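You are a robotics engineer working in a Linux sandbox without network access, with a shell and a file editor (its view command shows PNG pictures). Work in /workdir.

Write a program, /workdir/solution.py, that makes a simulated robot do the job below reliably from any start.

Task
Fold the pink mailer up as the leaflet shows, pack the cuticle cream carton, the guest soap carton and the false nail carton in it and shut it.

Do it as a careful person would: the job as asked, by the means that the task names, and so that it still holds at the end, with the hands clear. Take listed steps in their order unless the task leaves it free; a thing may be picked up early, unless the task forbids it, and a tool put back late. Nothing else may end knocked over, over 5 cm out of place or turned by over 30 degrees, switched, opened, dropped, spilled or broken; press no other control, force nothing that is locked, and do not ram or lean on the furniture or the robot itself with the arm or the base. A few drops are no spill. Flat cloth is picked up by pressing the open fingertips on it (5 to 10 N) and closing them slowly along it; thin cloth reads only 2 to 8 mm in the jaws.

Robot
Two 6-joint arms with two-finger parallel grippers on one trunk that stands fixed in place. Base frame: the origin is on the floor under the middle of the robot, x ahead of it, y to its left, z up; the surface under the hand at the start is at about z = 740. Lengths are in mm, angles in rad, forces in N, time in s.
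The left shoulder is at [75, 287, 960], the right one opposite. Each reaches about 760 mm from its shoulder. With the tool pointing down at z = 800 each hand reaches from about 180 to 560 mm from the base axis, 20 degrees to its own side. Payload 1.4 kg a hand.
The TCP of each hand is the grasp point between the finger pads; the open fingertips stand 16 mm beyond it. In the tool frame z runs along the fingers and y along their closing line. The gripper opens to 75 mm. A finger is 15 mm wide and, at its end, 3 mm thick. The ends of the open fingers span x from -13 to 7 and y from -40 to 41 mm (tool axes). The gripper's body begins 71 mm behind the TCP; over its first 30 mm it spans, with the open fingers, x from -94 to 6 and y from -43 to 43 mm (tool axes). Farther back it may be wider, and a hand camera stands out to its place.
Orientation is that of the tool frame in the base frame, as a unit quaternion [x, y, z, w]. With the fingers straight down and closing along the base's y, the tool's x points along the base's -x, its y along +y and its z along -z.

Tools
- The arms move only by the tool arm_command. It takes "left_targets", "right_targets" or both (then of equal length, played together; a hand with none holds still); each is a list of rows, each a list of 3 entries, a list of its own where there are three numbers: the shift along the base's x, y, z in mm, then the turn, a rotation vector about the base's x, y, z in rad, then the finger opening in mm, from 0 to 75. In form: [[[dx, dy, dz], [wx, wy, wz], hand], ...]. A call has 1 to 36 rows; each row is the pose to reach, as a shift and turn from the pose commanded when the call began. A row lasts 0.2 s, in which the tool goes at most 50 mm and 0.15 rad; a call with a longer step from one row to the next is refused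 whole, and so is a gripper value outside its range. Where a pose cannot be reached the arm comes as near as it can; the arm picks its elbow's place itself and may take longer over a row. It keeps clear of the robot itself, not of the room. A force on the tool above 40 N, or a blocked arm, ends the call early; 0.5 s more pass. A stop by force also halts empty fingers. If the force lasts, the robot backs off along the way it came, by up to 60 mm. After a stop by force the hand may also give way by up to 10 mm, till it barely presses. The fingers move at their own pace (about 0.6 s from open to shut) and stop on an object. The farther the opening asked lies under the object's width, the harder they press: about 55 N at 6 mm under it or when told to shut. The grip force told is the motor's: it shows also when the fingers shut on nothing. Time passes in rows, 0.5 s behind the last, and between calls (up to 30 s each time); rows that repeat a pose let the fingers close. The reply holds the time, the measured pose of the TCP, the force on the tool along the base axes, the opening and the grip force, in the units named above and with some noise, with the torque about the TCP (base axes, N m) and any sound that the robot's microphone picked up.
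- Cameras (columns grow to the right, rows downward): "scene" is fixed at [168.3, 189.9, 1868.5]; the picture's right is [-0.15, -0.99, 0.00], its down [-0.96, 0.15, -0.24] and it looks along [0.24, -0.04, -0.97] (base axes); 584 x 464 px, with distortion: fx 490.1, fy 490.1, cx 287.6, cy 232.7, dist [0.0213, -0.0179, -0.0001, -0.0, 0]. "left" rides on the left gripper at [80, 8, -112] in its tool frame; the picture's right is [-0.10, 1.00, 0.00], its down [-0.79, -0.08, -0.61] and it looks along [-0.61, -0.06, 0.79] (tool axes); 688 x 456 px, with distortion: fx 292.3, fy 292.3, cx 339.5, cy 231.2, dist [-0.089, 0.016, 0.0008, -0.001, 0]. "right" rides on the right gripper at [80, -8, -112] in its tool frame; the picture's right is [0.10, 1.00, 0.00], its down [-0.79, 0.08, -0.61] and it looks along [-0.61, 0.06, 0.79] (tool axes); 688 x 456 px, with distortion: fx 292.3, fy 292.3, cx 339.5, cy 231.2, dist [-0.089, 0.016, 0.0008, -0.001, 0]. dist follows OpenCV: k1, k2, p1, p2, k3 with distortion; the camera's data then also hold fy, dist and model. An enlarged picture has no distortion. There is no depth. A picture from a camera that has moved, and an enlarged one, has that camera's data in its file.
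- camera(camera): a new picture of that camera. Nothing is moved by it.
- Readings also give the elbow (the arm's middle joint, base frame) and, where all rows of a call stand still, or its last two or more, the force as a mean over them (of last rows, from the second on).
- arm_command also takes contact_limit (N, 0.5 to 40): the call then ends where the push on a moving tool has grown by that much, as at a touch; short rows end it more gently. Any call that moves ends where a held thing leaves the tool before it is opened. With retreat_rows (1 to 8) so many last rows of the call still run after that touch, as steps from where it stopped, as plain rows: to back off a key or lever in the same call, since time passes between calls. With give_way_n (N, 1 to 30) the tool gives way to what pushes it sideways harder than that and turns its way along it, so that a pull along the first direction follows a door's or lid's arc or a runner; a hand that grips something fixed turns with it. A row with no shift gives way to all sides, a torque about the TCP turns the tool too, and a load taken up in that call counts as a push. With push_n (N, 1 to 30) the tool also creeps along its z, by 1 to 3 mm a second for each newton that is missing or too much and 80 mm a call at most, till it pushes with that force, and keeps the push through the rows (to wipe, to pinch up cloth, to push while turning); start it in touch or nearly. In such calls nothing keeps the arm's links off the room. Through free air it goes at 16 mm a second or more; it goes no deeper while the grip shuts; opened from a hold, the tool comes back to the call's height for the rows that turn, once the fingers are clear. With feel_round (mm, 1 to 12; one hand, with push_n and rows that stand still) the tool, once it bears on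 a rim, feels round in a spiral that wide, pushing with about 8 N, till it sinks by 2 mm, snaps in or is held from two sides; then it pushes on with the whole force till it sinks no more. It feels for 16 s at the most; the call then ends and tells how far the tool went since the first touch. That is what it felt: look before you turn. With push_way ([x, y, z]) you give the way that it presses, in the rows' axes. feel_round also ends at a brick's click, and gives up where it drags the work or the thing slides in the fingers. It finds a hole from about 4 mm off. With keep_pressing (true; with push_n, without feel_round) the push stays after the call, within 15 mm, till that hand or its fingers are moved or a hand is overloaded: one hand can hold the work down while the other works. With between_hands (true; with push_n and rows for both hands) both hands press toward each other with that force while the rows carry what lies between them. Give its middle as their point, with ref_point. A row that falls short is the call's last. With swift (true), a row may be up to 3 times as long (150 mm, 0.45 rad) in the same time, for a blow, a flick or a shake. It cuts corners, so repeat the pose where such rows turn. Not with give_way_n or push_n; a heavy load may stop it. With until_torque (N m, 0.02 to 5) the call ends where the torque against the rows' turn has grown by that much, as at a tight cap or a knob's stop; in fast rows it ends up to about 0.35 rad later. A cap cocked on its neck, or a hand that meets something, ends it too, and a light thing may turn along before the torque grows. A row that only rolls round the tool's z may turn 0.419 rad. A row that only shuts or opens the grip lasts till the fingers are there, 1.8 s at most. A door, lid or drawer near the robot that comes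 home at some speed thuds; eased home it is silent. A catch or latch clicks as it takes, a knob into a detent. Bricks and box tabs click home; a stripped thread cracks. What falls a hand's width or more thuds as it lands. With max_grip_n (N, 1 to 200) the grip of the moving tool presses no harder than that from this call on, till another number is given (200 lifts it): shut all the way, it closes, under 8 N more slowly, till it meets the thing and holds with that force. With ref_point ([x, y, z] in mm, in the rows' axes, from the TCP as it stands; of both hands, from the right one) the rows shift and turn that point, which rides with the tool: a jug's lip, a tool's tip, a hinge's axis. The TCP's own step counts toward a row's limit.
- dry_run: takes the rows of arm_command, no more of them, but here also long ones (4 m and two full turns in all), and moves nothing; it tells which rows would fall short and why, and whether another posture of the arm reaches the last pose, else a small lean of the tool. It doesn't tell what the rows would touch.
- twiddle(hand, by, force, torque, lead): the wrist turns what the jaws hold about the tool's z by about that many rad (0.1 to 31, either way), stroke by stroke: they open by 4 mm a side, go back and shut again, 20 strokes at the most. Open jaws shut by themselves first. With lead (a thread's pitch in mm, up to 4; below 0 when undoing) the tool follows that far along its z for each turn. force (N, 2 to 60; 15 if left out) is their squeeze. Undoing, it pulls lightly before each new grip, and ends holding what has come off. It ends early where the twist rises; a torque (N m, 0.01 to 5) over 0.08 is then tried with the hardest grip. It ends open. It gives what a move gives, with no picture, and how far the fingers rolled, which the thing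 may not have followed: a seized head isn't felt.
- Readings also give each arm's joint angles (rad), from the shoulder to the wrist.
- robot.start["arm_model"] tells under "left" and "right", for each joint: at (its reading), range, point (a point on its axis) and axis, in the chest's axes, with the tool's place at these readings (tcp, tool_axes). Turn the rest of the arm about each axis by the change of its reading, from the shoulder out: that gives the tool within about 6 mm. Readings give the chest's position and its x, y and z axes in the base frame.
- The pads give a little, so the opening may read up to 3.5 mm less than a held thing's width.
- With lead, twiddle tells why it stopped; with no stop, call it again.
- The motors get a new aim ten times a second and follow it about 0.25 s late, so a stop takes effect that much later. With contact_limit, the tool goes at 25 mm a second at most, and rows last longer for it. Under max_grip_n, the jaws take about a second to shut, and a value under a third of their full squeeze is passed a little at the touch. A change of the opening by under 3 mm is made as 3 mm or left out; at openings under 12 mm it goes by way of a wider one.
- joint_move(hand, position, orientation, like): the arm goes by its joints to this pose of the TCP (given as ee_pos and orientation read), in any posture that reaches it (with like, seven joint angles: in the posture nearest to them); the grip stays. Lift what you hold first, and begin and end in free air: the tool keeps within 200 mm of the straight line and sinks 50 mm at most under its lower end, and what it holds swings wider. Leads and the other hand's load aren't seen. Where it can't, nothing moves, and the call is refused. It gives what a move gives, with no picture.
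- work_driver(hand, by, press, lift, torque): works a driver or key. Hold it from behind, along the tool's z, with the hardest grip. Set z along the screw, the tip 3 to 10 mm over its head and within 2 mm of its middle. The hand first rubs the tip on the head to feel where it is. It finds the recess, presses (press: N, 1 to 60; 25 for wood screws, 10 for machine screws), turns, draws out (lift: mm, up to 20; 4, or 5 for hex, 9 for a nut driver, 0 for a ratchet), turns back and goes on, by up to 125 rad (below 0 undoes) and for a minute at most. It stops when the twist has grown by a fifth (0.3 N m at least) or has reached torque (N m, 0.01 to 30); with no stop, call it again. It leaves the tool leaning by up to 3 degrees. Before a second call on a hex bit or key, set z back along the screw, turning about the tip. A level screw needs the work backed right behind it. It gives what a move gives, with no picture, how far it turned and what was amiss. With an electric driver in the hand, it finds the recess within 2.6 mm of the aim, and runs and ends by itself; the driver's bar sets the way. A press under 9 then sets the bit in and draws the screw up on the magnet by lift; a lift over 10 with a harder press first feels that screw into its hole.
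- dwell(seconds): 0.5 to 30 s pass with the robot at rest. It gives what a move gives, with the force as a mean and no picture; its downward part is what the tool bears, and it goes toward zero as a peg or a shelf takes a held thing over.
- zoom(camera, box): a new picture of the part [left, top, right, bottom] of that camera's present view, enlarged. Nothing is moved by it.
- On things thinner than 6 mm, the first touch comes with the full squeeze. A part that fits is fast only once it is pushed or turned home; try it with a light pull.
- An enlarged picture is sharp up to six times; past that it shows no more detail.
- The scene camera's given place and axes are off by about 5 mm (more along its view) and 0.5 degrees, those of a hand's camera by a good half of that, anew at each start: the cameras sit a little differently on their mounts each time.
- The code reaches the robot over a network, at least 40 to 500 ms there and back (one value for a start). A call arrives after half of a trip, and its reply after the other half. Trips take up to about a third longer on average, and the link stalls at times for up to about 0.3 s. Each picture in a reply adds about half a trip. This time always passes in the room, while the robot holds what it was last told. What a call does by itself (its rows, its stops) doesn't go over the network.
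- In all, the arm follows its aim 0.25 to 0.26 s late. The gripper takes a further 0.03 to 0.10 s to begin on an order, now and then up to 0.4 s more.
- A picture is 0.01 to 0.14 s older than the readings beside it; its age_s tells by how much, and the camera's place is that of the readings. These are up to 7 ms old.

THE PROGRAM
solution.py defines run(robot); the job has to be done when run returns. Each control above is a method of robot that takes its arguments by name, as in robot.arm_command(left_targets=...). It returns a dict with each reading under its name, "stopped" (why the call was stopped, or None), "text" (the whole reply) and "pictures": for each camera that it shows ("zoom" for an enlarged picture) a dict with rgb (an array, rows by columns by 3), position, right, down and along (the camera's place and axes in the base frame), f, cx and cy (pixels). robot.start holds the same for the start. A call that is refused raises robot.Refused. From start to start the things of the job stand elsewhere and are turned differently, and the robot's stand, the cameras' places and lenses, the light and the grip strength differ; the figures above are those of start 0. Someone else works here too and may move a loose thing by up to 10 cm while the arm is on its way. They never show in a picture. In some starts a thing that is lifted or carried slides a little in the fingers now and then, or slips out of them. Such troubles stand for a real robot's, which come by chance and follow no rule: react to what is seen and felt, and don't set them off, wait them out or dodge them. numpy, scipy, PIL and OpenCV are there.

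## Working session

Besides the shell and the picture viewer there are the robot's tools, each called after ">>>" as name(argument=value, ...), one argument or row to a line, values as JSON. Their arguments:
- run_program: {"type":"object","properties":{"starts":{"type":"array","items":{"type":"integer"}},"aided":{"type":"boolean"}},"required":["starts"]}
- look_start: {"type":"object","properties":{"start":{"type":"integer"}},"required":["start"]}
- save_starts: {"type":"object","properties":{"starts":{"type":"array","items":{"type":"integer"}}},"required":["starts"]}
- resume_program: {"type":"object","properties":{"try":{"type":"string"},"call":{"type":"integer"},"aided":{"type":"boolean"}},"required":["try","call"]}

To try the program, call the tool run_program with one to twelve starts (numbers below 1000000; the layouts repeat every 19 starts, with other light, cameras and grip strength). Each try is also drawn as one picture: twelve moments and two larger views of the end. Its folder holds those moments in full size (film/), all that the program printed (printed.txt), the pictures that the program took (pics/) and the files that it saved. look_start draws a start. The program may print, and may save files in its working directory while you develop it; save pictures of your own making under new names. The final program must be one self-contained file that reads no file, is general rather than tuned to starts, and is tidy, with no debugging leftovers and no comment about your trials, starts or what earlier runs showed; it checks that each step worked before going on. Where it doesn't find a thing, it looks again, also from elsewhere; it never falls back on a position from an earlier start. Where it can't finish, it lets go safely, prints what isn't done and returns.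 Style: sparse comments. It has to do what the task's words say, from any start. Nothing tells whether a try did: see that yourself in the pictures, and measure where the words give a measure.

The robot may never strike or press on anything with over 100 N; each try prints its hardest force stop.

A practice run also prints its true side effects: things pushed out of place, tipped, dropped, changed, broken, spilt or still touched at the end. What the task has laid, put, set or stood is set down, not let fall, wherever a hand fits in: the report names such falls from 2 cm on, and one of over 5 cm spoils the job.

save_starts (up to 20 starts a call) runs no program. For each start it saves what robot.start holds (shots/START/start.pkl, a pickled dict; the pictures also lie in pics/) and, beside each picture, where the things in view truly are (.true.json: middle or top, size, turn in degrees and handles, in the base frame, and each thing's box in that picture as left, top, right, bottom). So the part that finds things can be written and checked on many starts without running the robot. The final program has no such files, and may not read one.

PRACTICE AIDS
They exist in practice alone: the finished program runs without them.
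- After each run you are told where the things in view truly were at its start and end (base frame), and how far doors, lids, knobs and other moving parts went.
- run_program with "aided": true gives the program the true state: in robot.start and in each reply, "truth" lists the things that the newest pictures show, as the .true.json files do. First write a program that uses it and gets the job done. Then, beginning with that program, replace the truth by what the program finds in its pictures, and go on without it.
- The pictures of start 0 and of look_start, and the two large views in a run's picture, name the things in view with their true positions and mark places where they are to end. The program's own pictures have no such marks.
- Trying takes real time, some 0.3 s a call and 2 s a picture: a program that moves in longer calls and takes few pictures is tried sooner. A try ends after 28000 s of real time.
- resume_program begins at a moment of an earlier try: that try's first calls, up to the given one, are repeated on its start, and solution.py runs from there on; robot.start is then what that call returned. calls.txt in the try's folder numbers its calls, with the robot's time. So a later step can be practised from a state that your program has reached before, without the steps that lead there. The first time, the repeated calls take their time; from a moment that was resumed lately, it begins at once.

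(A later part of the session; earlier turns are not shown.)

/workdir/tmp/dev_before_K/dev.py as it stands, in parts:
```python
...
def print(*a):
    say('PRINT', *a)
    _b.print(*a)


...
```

```bash
cd /workdir; python3 -c "
from PIL import Image, ImageDraw
import glob, numpy as np
ims=[]
for s in range(64,74):
    fs=sorted(glob.glob(f'runs/107_start{s}/pics/*.png'), key=lambda f:int(f.split('/')[-1].split('_')[0]))
    z=[f for f in fs if 'zoom' in f][-1]
    h=[f for f in fs if 'left' in f or 'right' in f][-1]
    a=Image.open(z).convert('RGB'); a.thumbnail((380,300))
    b=Image.open(h).convert('RGB'); b.thumbnail((400,300))
    im=Image.new('RGB',(790,300)); im.paste(a,(0,0)); im.paste(b,(385,0))
    ImageDraw.Draw(im).text((4,4),str(s)+' '+z.split('/')[-1]+' '+h.split('/')[-1],fill=(255,255,0))
    ims.append(im)
M=Image.new('RGB',(1580,1500))
for i,im in enumerate(ims): M.paste(im,((i%2)*790,(i//2)*300))
M.save('tmp/ends107.png')
"; sed -n 1500,1583p solution.py; sed -n 1888,2005p solution.py
```

```text
class Job(Bench):
    """Each step names its next action from what was last seen, or None once it is done."""

    def __init__(self, robot):
        super().__init__(robot)
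        self.steps = [('measuring the mailer', 'next_measure'),
                      ('standing up the back wall', 'next_back'),
                      ('standing up the front wall', 'next_front'),
                      ('folding the left side', 'next_side', 1),
                      ('folding the right side', 'next_side', -1),
                      *((f'packing the {carton.name}', 'next_pack', i) for i, carton in enumerate(self.cartons)),
                      ('folding the wings and shutting the lid', 'next_shut')]
        self.tries, self.attempt = {}, 0
        self.measured, self.locked, self.closed = False, set(), False

    def work(self):
        self.arms.swing({hand.arm: [hand.home] for hand in (self.left, self.right)})
        while self.steps:
            self.advance()

    def advance(self):
        _, choice, *arguments = self.steps[0]
        action = getattr(self, choice)(*arguments)
        if not action:
            return self.steps.pop(0)
        self.attempt = self.tries[action] = self.tries.get(action, -1) + 1
        if self.attempt > 5:
            raise Failed(f'{action[0].__name__.replace("_", " ")} has failed six times')
        try:
            action[0](*action[1:])
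        except Failed as trouble:
            print(f'Trying again: {trouble}.')
            self.recover()

    def clear(self):
        """Lets go of everything and takes both hands away."""
        for hand in sorted((self.left, self.right), key=lambda hand: hand.holding):
            for step in (hand.free if hand.holding else hand.back_out, hand.park):
                try:
                    step()
                except Failed:
                    hand.pinching = False

    def recover(self):
        self.clear()
        if self.measured:
            loose = [name for name in BLANK.index if self.spread(name)]
            self.doubt(12, **dict.fromkeys(loose, 15))
            for hand in (self.left, self.right):
                try:
                    self.survey(hand)
                    hand.park()
                except Failed:
                    self.clear()

    def next_measure(self):
        return None if self.measured else (self.measure,)

    def measure(self):
        self.forget()
        if not self.find():
            self.forget()
            self.left.go(self.unplaced(Pose((330, (250, 130, 370)[self.attempt % 3], TABLE + 240), aimed())))
            if not self.find('left'):
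                raise Failed('the flat mailer cannot be found')
            self.left.park()
        self.find_cartons()
        self.calibrate(self.left, [((30, 0, 200), (0, 0, 0)), ((30, 30, 110), (-50, 10, 0)),
                                   ((20, 0, 100), (40, 10, 0)), ((30, -60, 80), (-20, 10, 30))])
        self.lay(self.flat_site(), 7, 3)
        self.calibrate(self.left, [((60, 0, 90), (0, 25, -25)), ((30, -60, 80), (-20, 10, 30)),
                                   ((-30, 0, 70), (-80, 0, 20)), ((0, 60, 70), (70, 0, -20)),
                                   ((80, 0, 70), (-10, 20, 0)), ((10, 70, 80), (-15, 25, -48)),
                                   ((100, 95, 55), (4, 13, -58)), ((135, 115, 45), (4, 13, -58))])
        self.calibrate(self.right, [((20, -150, 150), (60, 15, 0)), ((20, -90, 100), (30, 20, 25)),
                                    ((0, -80, 100), (100, 28, -20)), ((20, -20, 90), (70, 42, 0)),
                                    ((0, -120, 70), (0, 5, 30)), ((20, -60, 80), (135, 15, -38)),
                                    ((10, -90, 80), (15, 28, 50))])
        self.freeze()
        self.measured = True

    def flat_site(self):
        return self.site(self.left, 351, 260, -15, 238)
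        hand.arm.trail = []
        self.seek(carton)

    def next_shut(self):
        if self['lid'] > 72:
            return None if self.closed else (self.press_lid,)
        if self['lid'] > 15:
            return self.shut,
        if self['wingR'] < 82:
            return self.fold_wing, -1
        if self['flap'] < 35:
            return self.fold_flap,
        return (self.fold_wing, 1) if self['wingL'] < 82 else (self.shut,)

    def hold_box(self, s):
        """Has one hand hold the box where it leaves the lid to the other; gives that one."""
        if s < 0 or self.off(self.box_site(), 25, 8):
            self.carry(self.box_site())
        if s > 0 and not self.right.pinching:
            self.left.park()
            self.right.pinch(Pose((-51.5, -5, 24), aimed(90, 25, 2), 22), 30, (0, 6))
            self.right.move(self.right.now().but(grip=0, force=(2, 0, -20)))
        return self.left if s > 0 else self.right

    def fold_wing(self, s):
        """Forks a wing, folds it and pinches it flat against the lid, so that it springs back square."""
        hand, wing, R = self.hold_box(s), 'wing' + SIDE[s], aimed(90, -47 if s > 0 else 66)

        def pose(angle):
            def at(z):
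                give = (14 if s > 0 else 6) * np.interp(angle, (-10, 25, 70, 120), (0, 1, 1, 0))
                return self.on(wing, 160.7, s * 111, z, lid=self['lid'] + give, **{wing: angle})
            return Pose(at(-4.5), R, 38, 1, (at(1) - at(0)) * 4 * ramp(angle, 0, 25))

        out = s * Y * 50
        with self.folding(hand, 10, {wing: 90}, 2, lid=5):
            hand.approach(pose(-25).but(out * 1.5 + UP * 30))
            hand.move(pose(-25).but(out), pose(-25), pose(-25), speed=15)
            hand.settle()
            for start, end in ((-10, 60), (70, 135)):
                hand.track([pose(a) for a in np.linspace(start, end, 8)], 8)
            flat = Pose(self.on('lid', 160.7, s * 45, 2), R)
            hand.move(flat.but(grip=24), *[flat] * 5, speed=5, max_grip_n=15)
            hand.move(flat.but(grip=22), flat.but(out * 0.3 - X * 8, grip=36), flat.but(out * 1.1 - X * 8, grip=38),
                      flat.but(out * 2.4, grip=38), speed=8)

    def fold_flap(self):
        """Pinches the tuck flap from the side and rolls it forward; the lid leans back as it does."""
        hand = self.hold_box(-1)

        def pose(angle, lid, grip=0, back=0, push=0.0):
            R = turn(-Y, angle + lid) @ aimed(90, 30)
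            tip = self.on('flap', 246.2, -30, 0, flap=angle, lid=lid) - R[:, 2] * back
            return Pose(tip, R, grip, 0, vec(4, 0, -1) * push)

        with self.folding(hand, 8, dict(flap=59, lid=-16), 2, wingR=3):
            hand.approach(pose(self['flap'], self['lid'], 50, 45).but(-Y * 40))
            start = vec(self['flap'], self['lid'])
            hand.move(pose(*start, 50, 45), pose(*start, 50), *[pose(*start)] * 7, speed=15, max_grip_n=25)
            hand.track([pose(a, lid, push=ramp(a, 0, 40)) for a, lid in np.linspace(start, (112, -40), 13)[1:]], 10, 3)
            hand.move(*(pose(a, lid, push=a > 70) for a, lid in np.linspace((112, -40), (62, -18), 6)),
                      *[pose(62, -18, 40)] * 3, pose(62, -18, 40, 50), speed=15)

    def shut(self):
        """With one finger on the flap and one on the lid, leads flap and wings in and presses the lid down."""
        def fork(lid, flap, share=1.0, gap=0):
            def at(panel, x, z):
                return self.on(panel, x, -10, z, lid=lid, flap=flap)
            R = turn(-Y, 34 * ramp(lid, 20, 70)) @ aimed(90, 34)
            tip, normal = at('flap', 244.2, -1.4 - 3 * ramp(flap + lid, 125, 90)), at('lid', 190, 1) - at('lid', 190, 0)
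            grip = (tip - at('lid', 190, -1.4 - gap)) @ normal / (R[:, 1] @ normal)
            push = 2.8 * normal * (gap == 0) + 3 * (at('flap', 230, 1) - at('flap', 230, 0))
            return Pose(tip, R, min(grip, 75), 1, share * push)

        def press(lid, newtons):
            def at(z):
                return self.on('lid', 184.2, -10, z, lid=lid)
            return Pose(at(-2.4), turn(-Y, 30 * ramp(lid, 76, 66)) @ aimed(90, 34), 38 + 14 * ramp(lid, 66, 72), -1,
                        (at(1) - at(0)) * newtons)

        if self.off(self.box_site(), 25, 8) and self['lid'] < 15:
            self.carry(self.box_site())
        self.left.hold(Pose((-5, 86, 66), aimed(0, 12, -33)), 22)
        hand, lid, flap = self.right, self['lid'], self['flap']
        first = fork(lid, flap, 0, 8)
        with self.folding(hand, 4, dict(lid=90, flap=90), flap=10):
            hand.approach(first.but(-first.R[:, 2] * 35))
            hand.move(first, speed=10)
            rise = max(-lid, 0)
            hand.track([fork(lid + k * rise, flap + k * (112 - flap), k, 4) for k in np.linspace(0.15, 1, 6)], 8)
            way = (10, 115), (20, 116), (30, 117), (40, 118), (50, 118), (57, 118), (62, 117), (66, 115)
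            for part in (way[:3], way[3:6], way[6:]):
                hand.track([fork(*angles) for angles in part if angles[0] > lid], 8, 1)
            hand.move(press(67, 3), press(72, 3), press(76, 3), speed=5)
            hand.move(press(82, 3).resting(), press(88, 4).resting(), speed=5)
            hand.move(press(91, 10), press(91, 10), speed=5)
            self.leave_lid()
            self.seen[[3 + BLANK.index[name] for name in ('lid', 'flap')]] = 30, 60

    def press_lid(self):
        with self.folding(self.right, 4, dict(lid=90)):
            self.right.hold(Pose((-25, -10, 72), aimed(90, 25)), 12 + 2 * self.attempt)
            self.leave_lid()

    def leave_lid(self):
        """The height of the fingertip that presses the lid tells whether that is home."""
        self.closed = self.right.now().tip[2] < 68
        self.right.leave(UP * 10, vec(0, -100, 60), speed=8)
        self.left.park()


def run(robot):
    job = Job(robot)
    try:
        job.work()
    except Failed as trouble:
        print(f'Stopped: {trouble}. Not done: {"; ".join(step[0] for step in job.steps)}.')
    job.clear()
```

View /workdir/tmp/ends107.png

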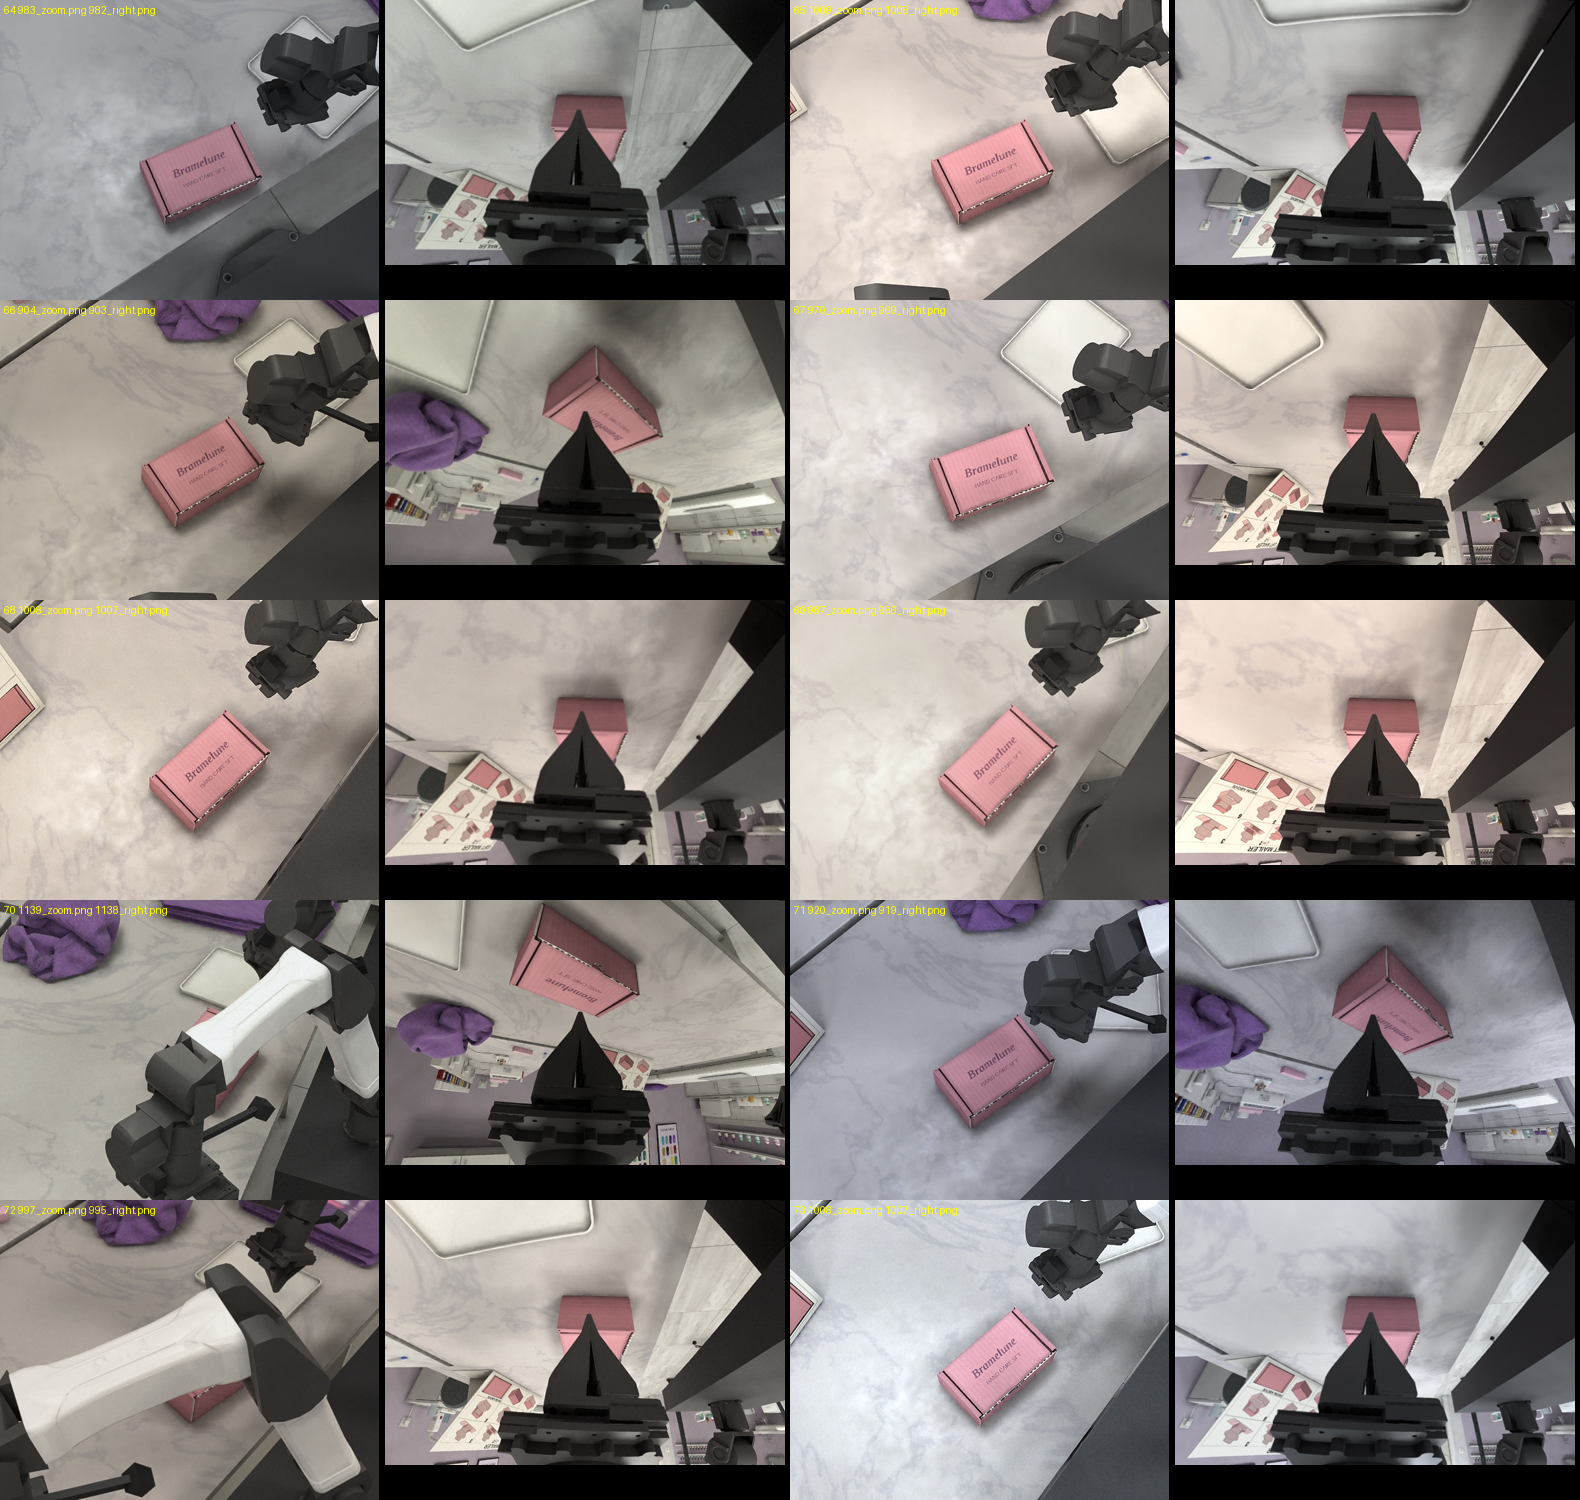

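```bash
cd /workdir; python3 -c "
from PIL import Image, ImageDraw
import glob, numpy as np
M=Image.new('RGB',(1500,640))
for i,s in enumerate(range(64,74)):
    f=sorted(glob.glob(f'runs/107_start{s}/film/*.png'))[-1]
    im=Image.open(f).convert('RGB'); a=np.asarray(im).astype(int)
    m=(a[...,0]>a[...,1]+45)&(a[...,0]>a[...,2]+25)
    import cv2
    n,l,st,c=cv2.connectedComponentsWithStats(cv2.morphologyEx(m.astype('uint8'),cv2.MORPH_CLOSE,np.ones((3,3),'uint8')))
    k=1+np.argmax(st[1:,4]); x,y=c[k]
    t=im.crop((int(x-50),int(y-53),int(x+50),int(y+53))).resize((300,320),Image.LANCZOS)
    ImageDraw.Draw(t).text((4,4),str(s)+' '+f.split('/')[-1],fill=(255,255,0))
    M.paste(t,((i%5)*300,(i//5)*320))
M.save('tmp/ends107b.png')
"; sed -n 1340,1499p solution.py; sed -n 1661,1762p solution.py
```

```text
class Arc:
    """The circle that a panel's edge follows about a level hinge, against a moment in N mm."""

    def __init__(self, hinge, out, radius, moment=0.0):
        self.pivot, self.out, self.radius, self.moment = vec(*hinge, BOARD / 2), out, radius, moment

    def way(self, angle):
        return self.out * np.cos(np.radians(angle)) + UP * np.sin(np.radians(angle))

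    def at(self, angle, short=0.0, behind=BOARD / 2):
        return self.pivot + (self.radius - short) * self.way(angle) - behind * self.way(angle + 90)

    def aimed(self, finger, lean, ahead=0.0):
        """A hand that closes in the arc's plane, that finger outermost, its tips swung inward by lean."""
        return turn(np.cross(UP, self.out), lean) @ aimed(bearing(self.out) - 90 * finger, ahead)


def peel(hand, arc, finger, lifts, inset, squeeze, ahead=0.0):
    """Pins a flat panel down at its hinge with one finger and levers its edge up with the other."""
    def pose(angle, grip, squeeze=0):
        return Pose(foot, arc.aimed(finger, 3 - angle, ahead), grip, -finger, -UP * 15, squeeze).resting()

    foot = arc.pivot - arc.out * inset + UP * BOARD / 2
    on = pose(3, 75).but(force=(0, 0, 0))
    hand.approach(on.but(UP * 40))
    hand.land(on, 15)
    foot = foot + hand.goal.tip - on.tip
    push, span = dict(push_n=20, push_way=[0, 0, -1]), arc.radius + inset
    for lift in lifts:
        hand.move(*[pose(0, 75)] * 3, **push)
        hand.move(*[pose(0, span, 20)] * 7, max_grip_n=squeeze, **push)
        hand.move(*(pose(max(a, 0), span, 20) for a in (*np.linspace(-1.5, 5, 13), lift)), speed=6, **push)
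        hand.move(pose(lift / 2, span, 20), pose(lift / 3, 75), pose(lift / 3, 75), pose(0, 75), speed=3, **push)
    hand.leave(UP * 40)


def sweep(hand, arc, finger, start, top, end, leans, grips, bite, depth, gap=6):
    """Sets a pad against a raised edge, swings that over to `top` and lets it back as far as `end`."""
    def pose(angle, share, held):
        lean = np.interp(angle, *leans)
        push = arc.way(angle + 90) * arc.moment / arc.radius * share
        push -= arc.way(angle) * bite * ramp(angle, 70, 30) * held
        return Pose(arc.at(angle) - depth * arc.way(max(90 - lean, angle)), arc.aimed(finger, lean),
                    np.interp(angle, *grips), finger, push)

    first = pose(start, 0, 0).but(arc.out * gap)
    hand.approach(first.but(UP * 50))
    hand.move(first, first)
    hand.settle()
    hand.move(*[pose(start, 0.3, 0.8)] * 3, speed=6)
    hand.move(*(pose(a, ramp(a, start - 20, start + 20), 1) for a in np.linspace(start, top, 30)), speed=12)
    if end < top:
        hand.move(*(pose(a, ramp(a, end, top), 0) for a in np.linspace(top, end, 12)), speed=20)
        hand.leave(arc.out * 6 + UP * (depth + 15))


def overbend(hand, pose, pushes):
    """Forces a wall over, step by step, until its ears give; then eases it back upright."""
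    for _ in range(3):
        with suppress(Blocked):
            for angle, newtons in pushes:
                hand.move(pose(angle, newtons), speed=4)
        if angle >= pushes[-2][0]:
            break
        hand.track([pose(a, 4) for a in (135, 125, 130, 140)], 8, 1)
    back = *np.linspace(angle, 140, 12), *np.linspace(135, 79, 12)
    hand.move(*(pose(a, 4.5 * ramp(a, 85, 160)) for a in back), speed=12)


def flat_way(angle):
    return heading(angle)[:2]


def on_side(outer, top, inner, r):
    """Width and height of a point on the inner wall's outside, r from its hinge."""
    angle = outer + top + inner
    return (vec(88.3, BOARD / 2) + 63.1 * flat_way(outer) + 6.6 * flat_way(outer + top) + r * flat_way(angle)
            - BOARD / 2 * flat_way(angle + 90))


def side_pose(s, at, lean, grip, finger, force=(0, 0)):
    """A hand that closes across a side wall, its tips swung inward by lean; finger 1 is the outer one."""
    x, ahead = (-18, 22 + 0.6 * max(0, lean - 28)) if s > 0 else (-12, 28)
    return Pose((x, s * at[0], at[1]), turn(-s * X, lean) @ aimed(0, ahead), grip, finger * s,
                (0, s * force[0], force[1]))


def lift_side(hand, s, outer, inner):
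    """Lifts a side flap upright by its peeled edge, so that it stays half raised."""
    def pose(angle, share, inward=0.0):
        angles = angle, 7 * share, inner + 9 * share
        slope = sum(angles)
        lean = np.interp(slope, (10, 80, 150), (32, 22, 30))
        at = on_side(*angles, 60.4) - np.interp(slope, (20, 90), (7, 15)) * flat_way(max(90 - lean, slope))
        return side_pose(s, at, lean, np.interp(slope, (30, 70), (50, 28)), 1,
                         1.3 * share * flat_way(slope + 90) - inward * flat_way(angle + 4))

    hook = pose(outer, 0, 2.5)
    on, level = hook.but(s * Y * 10, force=(0, 0, 0)), 0 * UP
    hand.approach(on.but(UP * 40))
    if hook.tip[2] < 14:
        on = on.but(-UP * on.tip[2]).resting()
        hand.land(on, 4)
        level = UP * (hand.goal.tip[2] - on.tip[2])
    hand.move(*[on.but(level + UP)] * 2)
    hand.settle()
    hand.move(*[hook.but(UP * (hand.goal.tip[2] - hook.tip[2]))] * 3, speed=5)
    hand.move(*(pose(a, ramp(a, outer, outer + 25), 2.5 * ramp(a, 45, 15)).but(level)
                for a in np.linspace(outer + 2, 88, 16)), speed=9)
    hand.move(*(pose(a, ramp(a, 42, 88)) for a in np.linspace(88, 36, 8)), speed=12)
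    hand.leave(s * Y * 25 + UP * 20)


def roll_side(hand, s, outer, top, inner):
    """Stands the outer wall up and rolls the inner one down, the other finger propping the outer wall.

    The push starts close to the two creases: farther out only the inner one would bend.
    """
    def pose(outer, top, inner, lean, force, r=15, grip=None):
        at = on_side(outer, top, inner, r)
        return side_pose(s, at, lean, grip or (91.2 - at[0]) / np.cos(np.radians(lean)), -1, force)

    first = pose(outer, top, inner, 55, (0, 0), grip=30)
    hand.approach(first.but(s * Y * 45 + UP * 22))
    hand.move(*[first.but(s * Y * 12)] * 2)
    hand.settle()
    rise = [pose(a, top + 3 * k, inner + 3 * k, 55, k * 1.8 * flat_way(a + 100), grip=30)
            for a, k in zip(np.linspace(outer, 89, 8), np.minimum(np.arange(8) / 3, 1))]
    curl = [pose(90, a, max(inner, 16) + a / 10, lean, force, r) for a, lean, force, r in (
        (22, 53, (-5, -3.5), 15), (45, 43, (-3.5, -5), 15), (68, 30, (-2.5, -5.5), 16), (90, 15, (-2.5, -5.5), 19))]
    for part in (rise, curl[:2], curl[2:],
                 [pose(90, 92, 45, 5, (-3, -4), 25), pose(90, 92, 60, 0, (-4, -3), 31)],
                 [pose(90, 92, 70, 0, (-5, -2), 34), pose(90, 92, 80, 0, (-6, -2), 36)]):
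        hand.move(*part, speed=6, max_grip_n=30)
        if hand.now().tip[2] > hand.goal.tip[2] + 17:
            hand.leave(UP * 45, UP * 45 + s * Y * 110)
            hand.arm.trail = []
            raise Failed('the inner wall has caught on something')


def seat_side(hand, s):
    """Pinches the rolled wall low down, draws its tab into the slot and presses its top flat."""
    astride = side_pose(s, (80, 30), 0, 29, 0)
    hand.move(astride, astride, *[astride.but(-UP * 13)] * 2, speed=4)
    hand.settle()
    low = astride.but(s * Y * 5 - UP * 13, grip=0)
    hand.move(*[low] * 7, max_grip_n=36)
    for squeeze, sink in ((15, 4), (8, 7)):
        with suppress(Blocked):
            hand.move(hand.goal, hand.goal, *[low.but(-UP * sink, force=(0, s * 3, -1.6 * squeeze))] * 3,
                      speed=2, max_grip_n=squeeze)
    hand.move(hand.now().but(grip=0), *[hand.now().but(grip=30)] * 4)
    on = side_pose(s, (72, 66), 38, 0, 0).but(X * 10)
    hand.move(hand.goal.but(UP * 74), on.but(UP * 18), on.but(UP * 18))
    hand.move(on.but(UP * 7), on.but(UP * 7))
    hand.settle()
    hand.move(on, on.but(force=-UP * 10), speed=4)
    hand.move(on.but(-UP * 2, force=-UP * 19))
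    hand.move(on.but(UP * 16), on.but(UP * 18, R=astride.R))

    def steady(self, s, site=(355, 235, 15), lean=0):
        """Has one hand hold the mailer for work on a side; gives the other hand."""
        if s < 0:
            self.carry(self.site(self.right, *site, 238))
            return self.right
        self.lay(self.flat_site(), 30, 8)
        self.right.hold(Pose((-15, -54, BOARD), aimed(90, 39)), 27)
        self.right.move(self.right.goal.but(R=aimed(90, 39, lean)), speed=3)
        self.right.bear()
        self.doubt(back=3, front=1)
        return self.left

    def next_side(self, s):
        outer, top, inner = (self[name + SIDE[s]] for name in ('outer', 'top', 'inner'))
        if s in self.locked:
            return None
        if outer > 8:
            return (self.lock_side if outer > 30 else self.raise_side), s
        for wall in ('back', 'front')[::s]:
            if self[wall[0] + 'ear' + SIDE[s]] < (79 if s > 0 else 74):
                return self.tuck_ear, s, wall
        if s > 0 and self['front'] < 85.5:
            return self.right_front,
        if s > 0 and self['back'] < 85.5:
            return self.right_back,
        peeled = self.tries.get((self.peel_side, s), -1) > self.tries.get((self.raise_side, s), -1)
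        return (self.raise_side if peeled and inner + top > 5 else self.peel_side), s

    def tuck_ear(self, s, wall):
        """Pushes an ear in from behind, nearly flat against its wall, so that it springs back square."""
        ear, end = wall[0] + 'ear' + SIDE[s], 1 if wall == 'back' else -1

        def aim(angle):
            if wall == 'back':
                return rz(s * 30 * ramp(angle, 60, 150)) @ turn(-s * X, 56) @ aimed(0, 23)
            if s > 0:
                return aimed(90, -30, 13 * ramp(angle, 120, 165))
            return aimed(*vec(-30, 22, 48) + ramp(angle, 40, 150) * vec(13, -22, 12))

        def pose(angle, share):
            def at(z):
                return self.on(ear, end * 71, s * (85 + np.interp(angle, (0, 40, 120, 160), (37, 33, 33, 36))), z,
                               **{wall: lean - 4 * ramp(angle, 100, 160), ear: angle})
            tip = at(-6.5)
            if angle < 0:
                tip[1] = s * max(s * tip[1], 108)
            return Pose(tip, aim(angle), force=(at(1) - at(0)) * 2.6 * share)

        hand = self.steady(s, (355, 235, 15) if wall == 'back' else (398, 225, 28), 11.5 * end)
        lean, start, out = min(self[wall], 89) - 2, min(self[ear] - 19, 10), s * Y * 40
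        first = pose(start, 0).but(X * end * 16)
        with self.folding(hand, 12, {ear: 88}, 2, **{wall: 5}):
            hand.approach(first.but(out * 1.2 + UP * 30))
            hand.move(first.but(out * 0.8), first.but(out * 0.4), first, first, speed=15)
            hand.settle()
            hand.track([pose(a, ramp(a, start + 14, start + 28)) for a in (*np.linspace(start, 164, 22), 164, 164)], 8)
            hand.move(*(pose(a, ramp(a, 90, 170)) for a in np.linspace(164, 70, 8)), pose(70, 0).but(out * 1.5),
                      speed=10)

    def right_front(self):
        hand, first = self.steady(1), Pose((-85, 50, 52), aimed(90, -15))
        with self.folding(hand, 4, dict(front=88), 1):
            hand.approach(first.but(UP * 40))
            hand.move(first, first)
            hand.settle()
            hand.track([first.but(X * (d + 1.5 * self.attempt), force=X) for d in (18, 23, 25.5, 25.5)], 6, 1, 10)
            hand.move(first, first.but(Y * 40 + UP * 30), speed=12)

    def right_back(self):
        hand, first = self.steady(1), Pose((98, 108, 105), aimed(0, 15, -40))
        with self.folding(hand, 4, dict(back=88), 1, lid=1, wingL=2):
            hand.approach(first.but(Y * 70 + UP * 40))
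            hand.move(first, first)
            hand.settle()
            hand.track([first.but(-X * (d + 2.5 * self.attempt)) for d in (13, 20, 25, 25)], 6, 1, 10)
            hand.move(first.but(-X * 15), first.but(vec(-15, 70, 40)), speed=8)

    def peel_side(self, s):
        hand = self.steady(s)
        with self.folding(hand, 5, {'inner' + SIDE[s]: 9}, 2):
            peel(hand, Arc((-20 if s > 0 else -12, s * 153), s * Y, 65.4), s, (22, 31), 4, 8, 22 if s > 0 else 28)

    def raise_side(self, s):
        hand, names = self.steady(s), [name + SIDE[s] for name in ('outer', 'top', 'inner')]
        with self.folding(hand, 6, dict(zip(names, (41, 2, 11))), 2):
            lift_side(hand, s, max(self[names[0]], 0), np.clip(self[names[1]] + self[names[2]], 6, 20))

    def lock_side(self, s):
        hand, names = self.steady(s), [name + SIDE[s] for name in ('outer', 'top', 'inner')]
        clicks = self.arms.clicks
        with self.folding(hand, 4, dict(zip(names, (90, 94, 86))), 2, front=2, back=2):
            if self[names[0]] < 80:
                roll_side(hand, s, *(self[name] for name in names))
                self.seen[[3 + BLANK.index[name] for name in names]] = 52, 45, 58
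            else:
                hand.approach(side_pose(s, (80, 85), 0, 29, 0))
            seat_side(hand, s)
        if self[names[0]] > (78 if self.arms.clicks > clicks else 84 if self.attempt > 1 else 180):
            self.locked.add(s)
            self.fix(**dict(zip(names, (90, 94.5, 85.5))), **{end + 'ear' + SIDE[s]: 89.5 for end in 'fb'})

    def box_site(self):
```

View /workdir/tmp/ends107b.png

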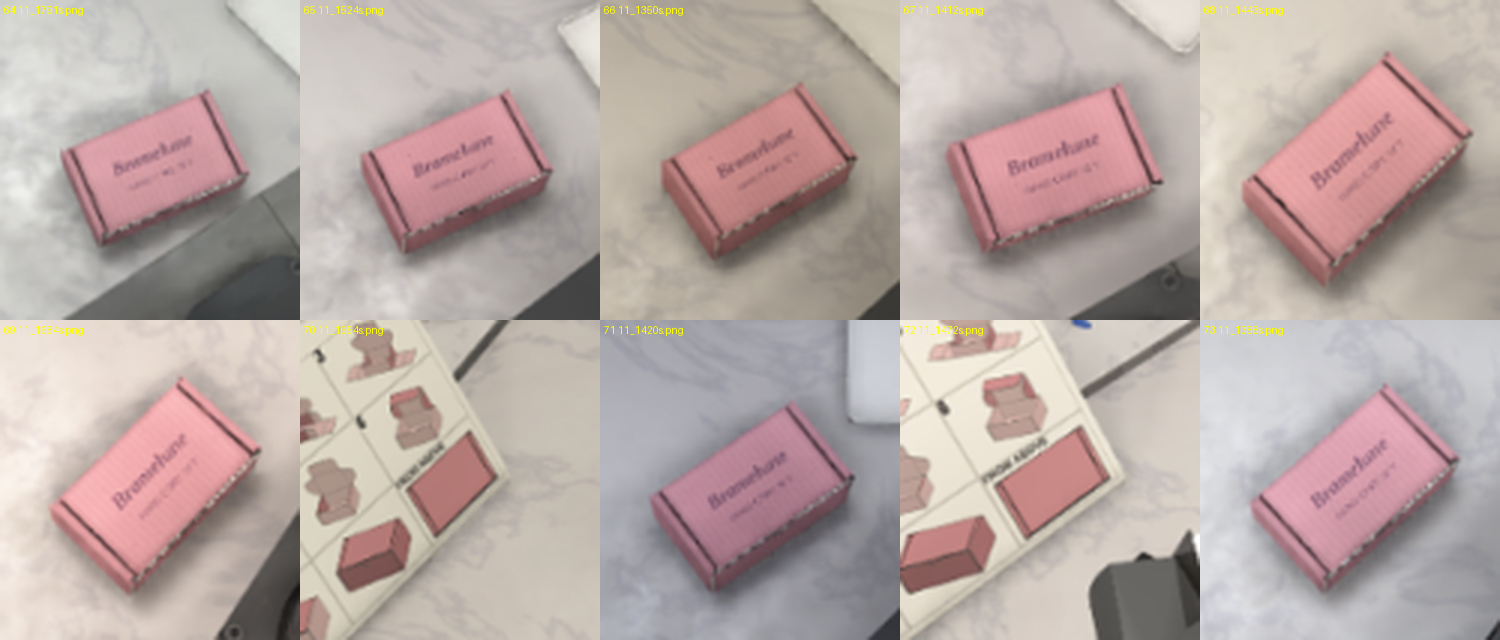

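```bash
cd /workdir; python3 -c "
from PIL import Image, ImageDraw
import glob
M=Image.new('RGB',(1600,900))
for i,s in enumerate((70,72)):
    f=sorted(glob.glob(f'runs/107_start{s}/film/*.png'))[-1]
    M.paste(Image.open(f).convert('RGB'),(0,i*450))
    fs=sorted(glob.glob(f'runs/107_start{s}/pics/*.png'), key=lambda f:int(f.split('/')[-1].split('_')[0]))
    hs=[f for f in fs if 'left' in f or 'right' in f][-2:]
    print(hs)
    for k,h in enumerate(hs):
        M.paste(Image.open(h).convert('RGB').crop((180,40,500,340)).resize((480,450),Image.LANCZOS),(640+k*480,i*450))
M.save('tmp/ends107c.png')
"
```

```text
['runs/107_start70/pics/1135_right.png', 'runs/107_start70/pics/1138_right.png']
['runs/107_start72/pics/992_right.png', 'runs/107_start72/pics/995_right.png']
```

View /workdir/tmp/ends107c.png

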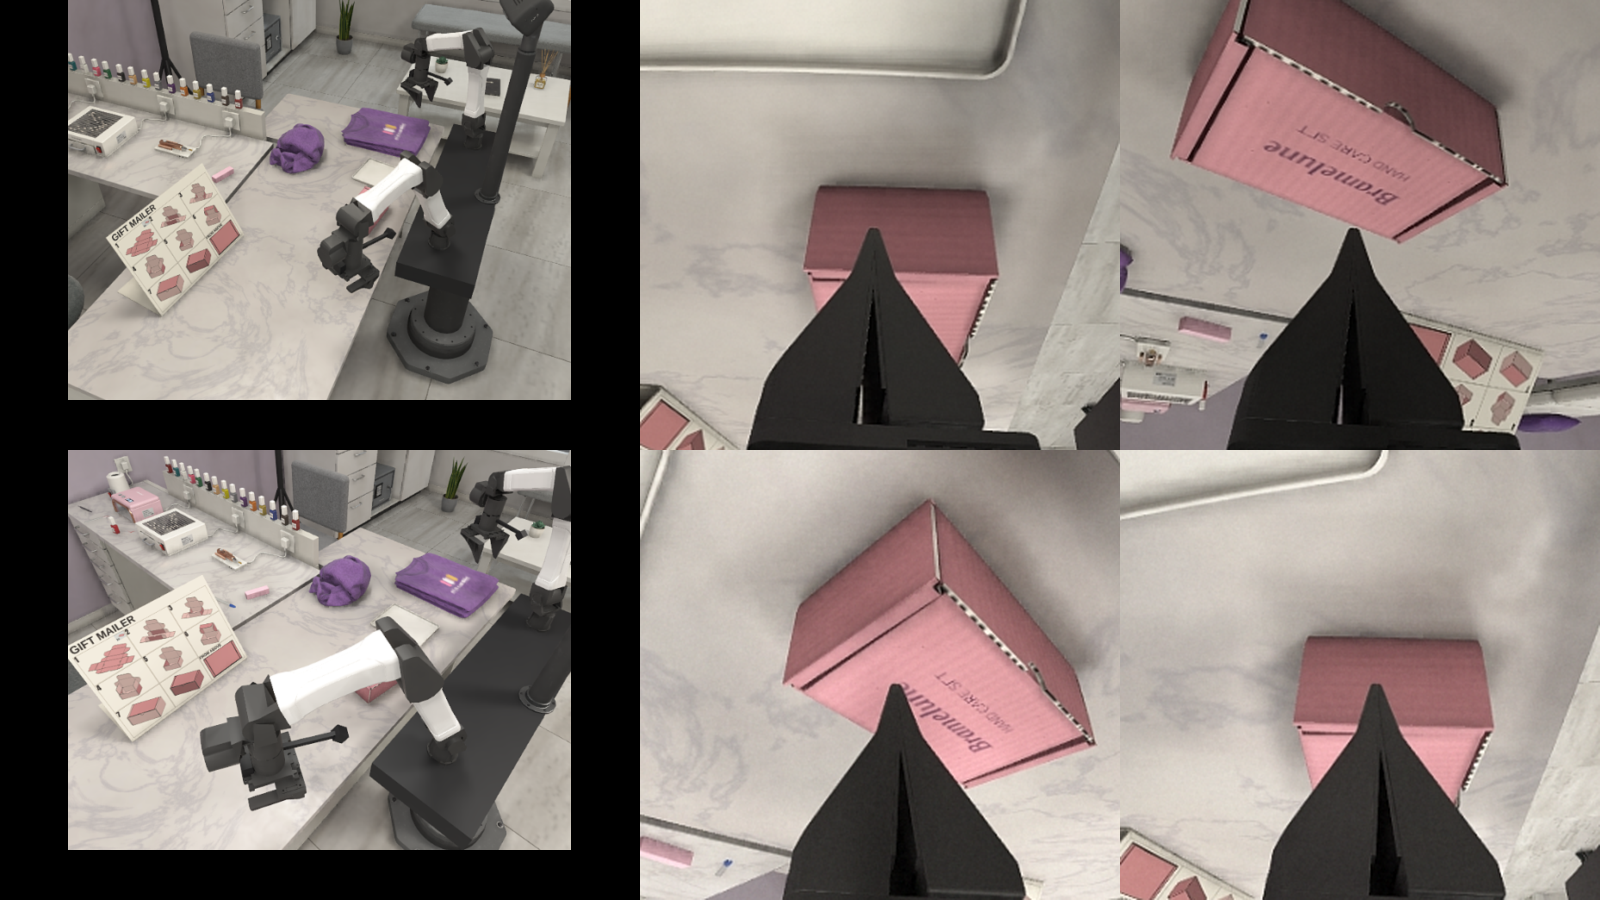

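```bash
cd /workdir; cat dev/mk.sh; cat dev/lg.sh; cat dev/tr.sh; ls dev; ls runs/106_start60 | head -30; bash dev/lg.sh 106_start60 690 775 | cut -c1-220
```

```text
#!/bin/bash
# mk.sh [-o] [-s stop_regex] [-r run_prefix call] | mk.sh final
cd /workdir
if [ "$1" = final ]; then cat dev/c[0-9]_*.py > solution.py; python3 -m py_compile solution.py; exit; fi
O=False; S=; R=; P=
while [ -n "$1" ]; do case $1 in
 -o) O=True; shift;; -p) P=$2; shift 2;; -s) S=$2; shift 2;;
 -r) R="$R $(ls -d /workdir/runs/$2*/ck/$(printf %04d $3)_* | head -1)"; shift 3;; esac; done
cat dev/c[0-9]_*.py dev/dev.py > solution.py
echo "OVERRIDE, STOP, RESUME, PROBE = $O, '$S', '$R', '$P'" >> solution.py
python3 -m py_compile solution.py
echo $R
#!/bin/bash
# lg.sh run from [to] : log without unremarkable observations
awk -F'[][]' -v a=$2 -v b=${3:-99999} '$2>=a&&$2<=b' /workdir/runs/$1/log.txt | grep -Ev 'obs [lrs+]+ 0\.[5-9].*\)\s*$' | sed -E 's/ +/ /g; s/ [0-9.]+s \[[^]]*\]//; s/ cpu=.*//; s/; the commanded.*//; s/\(the readings.*//' | cut -c1-${W:-160}
#!/bin/bash
# tr.sh run from to
d=$(ls -d /workdir/runs/$1 | head -1); awk -F'[][]' -v a=$2 -v b=$3 '$2>=a&&$2<=b' $d/trace.txt | tr -s ' ' | sed 's/\[ /[/g; s/ \]/]/g; s/ want \[-\?0. -\?0. -\?0.\]//; s/\. / /g; s/\.\]/]/g' | cut -c1-150
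c0_base.py
c1_arm.py
c2_blank.py
c3_world.py
c4_room.py
c5_carton.py
c6_bench.py
c7_strokes.py
c8_job.py
dev.py
ed.py
lg.sh
mk.sh
mont.py
old
pv.sh
sum.py
tr.sh
calls.txt
ck
film
film.png
im
log.txt
obs
pics
printed.txt
solution.py
start.pkl
trace.txt
[697] obs r+s 0.70 d(7,-10,-0.5) fearR=91~1/89 outerR=38~0 topR=10~2/2! innerR=15~2/21!
[697] == lock_side_-1 t=1157
[700] obs r+s 0.79 d(6,-9,-0.5) topR=8~2/2! innerR=16~2/21!
[712] roll_side<lock_side stopped in row 4 (right hand): the held thing left the tool; the comma
[734] obs r+s 0.67 d(8,-10,-0.7) outerR=47~0 topR=49~2/34! innerR=54~3/70!
[734] == lock_side_-1 t=1219
[737] obs r+s 0.78 d(8,-10,-0.7) topR=47~2/34! innerR=56~2/70!
[768] obs r+s 0.69 d(8,-10,-0.8) topR=47~2/33! innerR=54~3/69!
[768] == lock_side_-1 t=1276
[771] obs r+s 0.77 d(8,-10,-0.8) topR=47~2/33! innerR=55~2/69!
```

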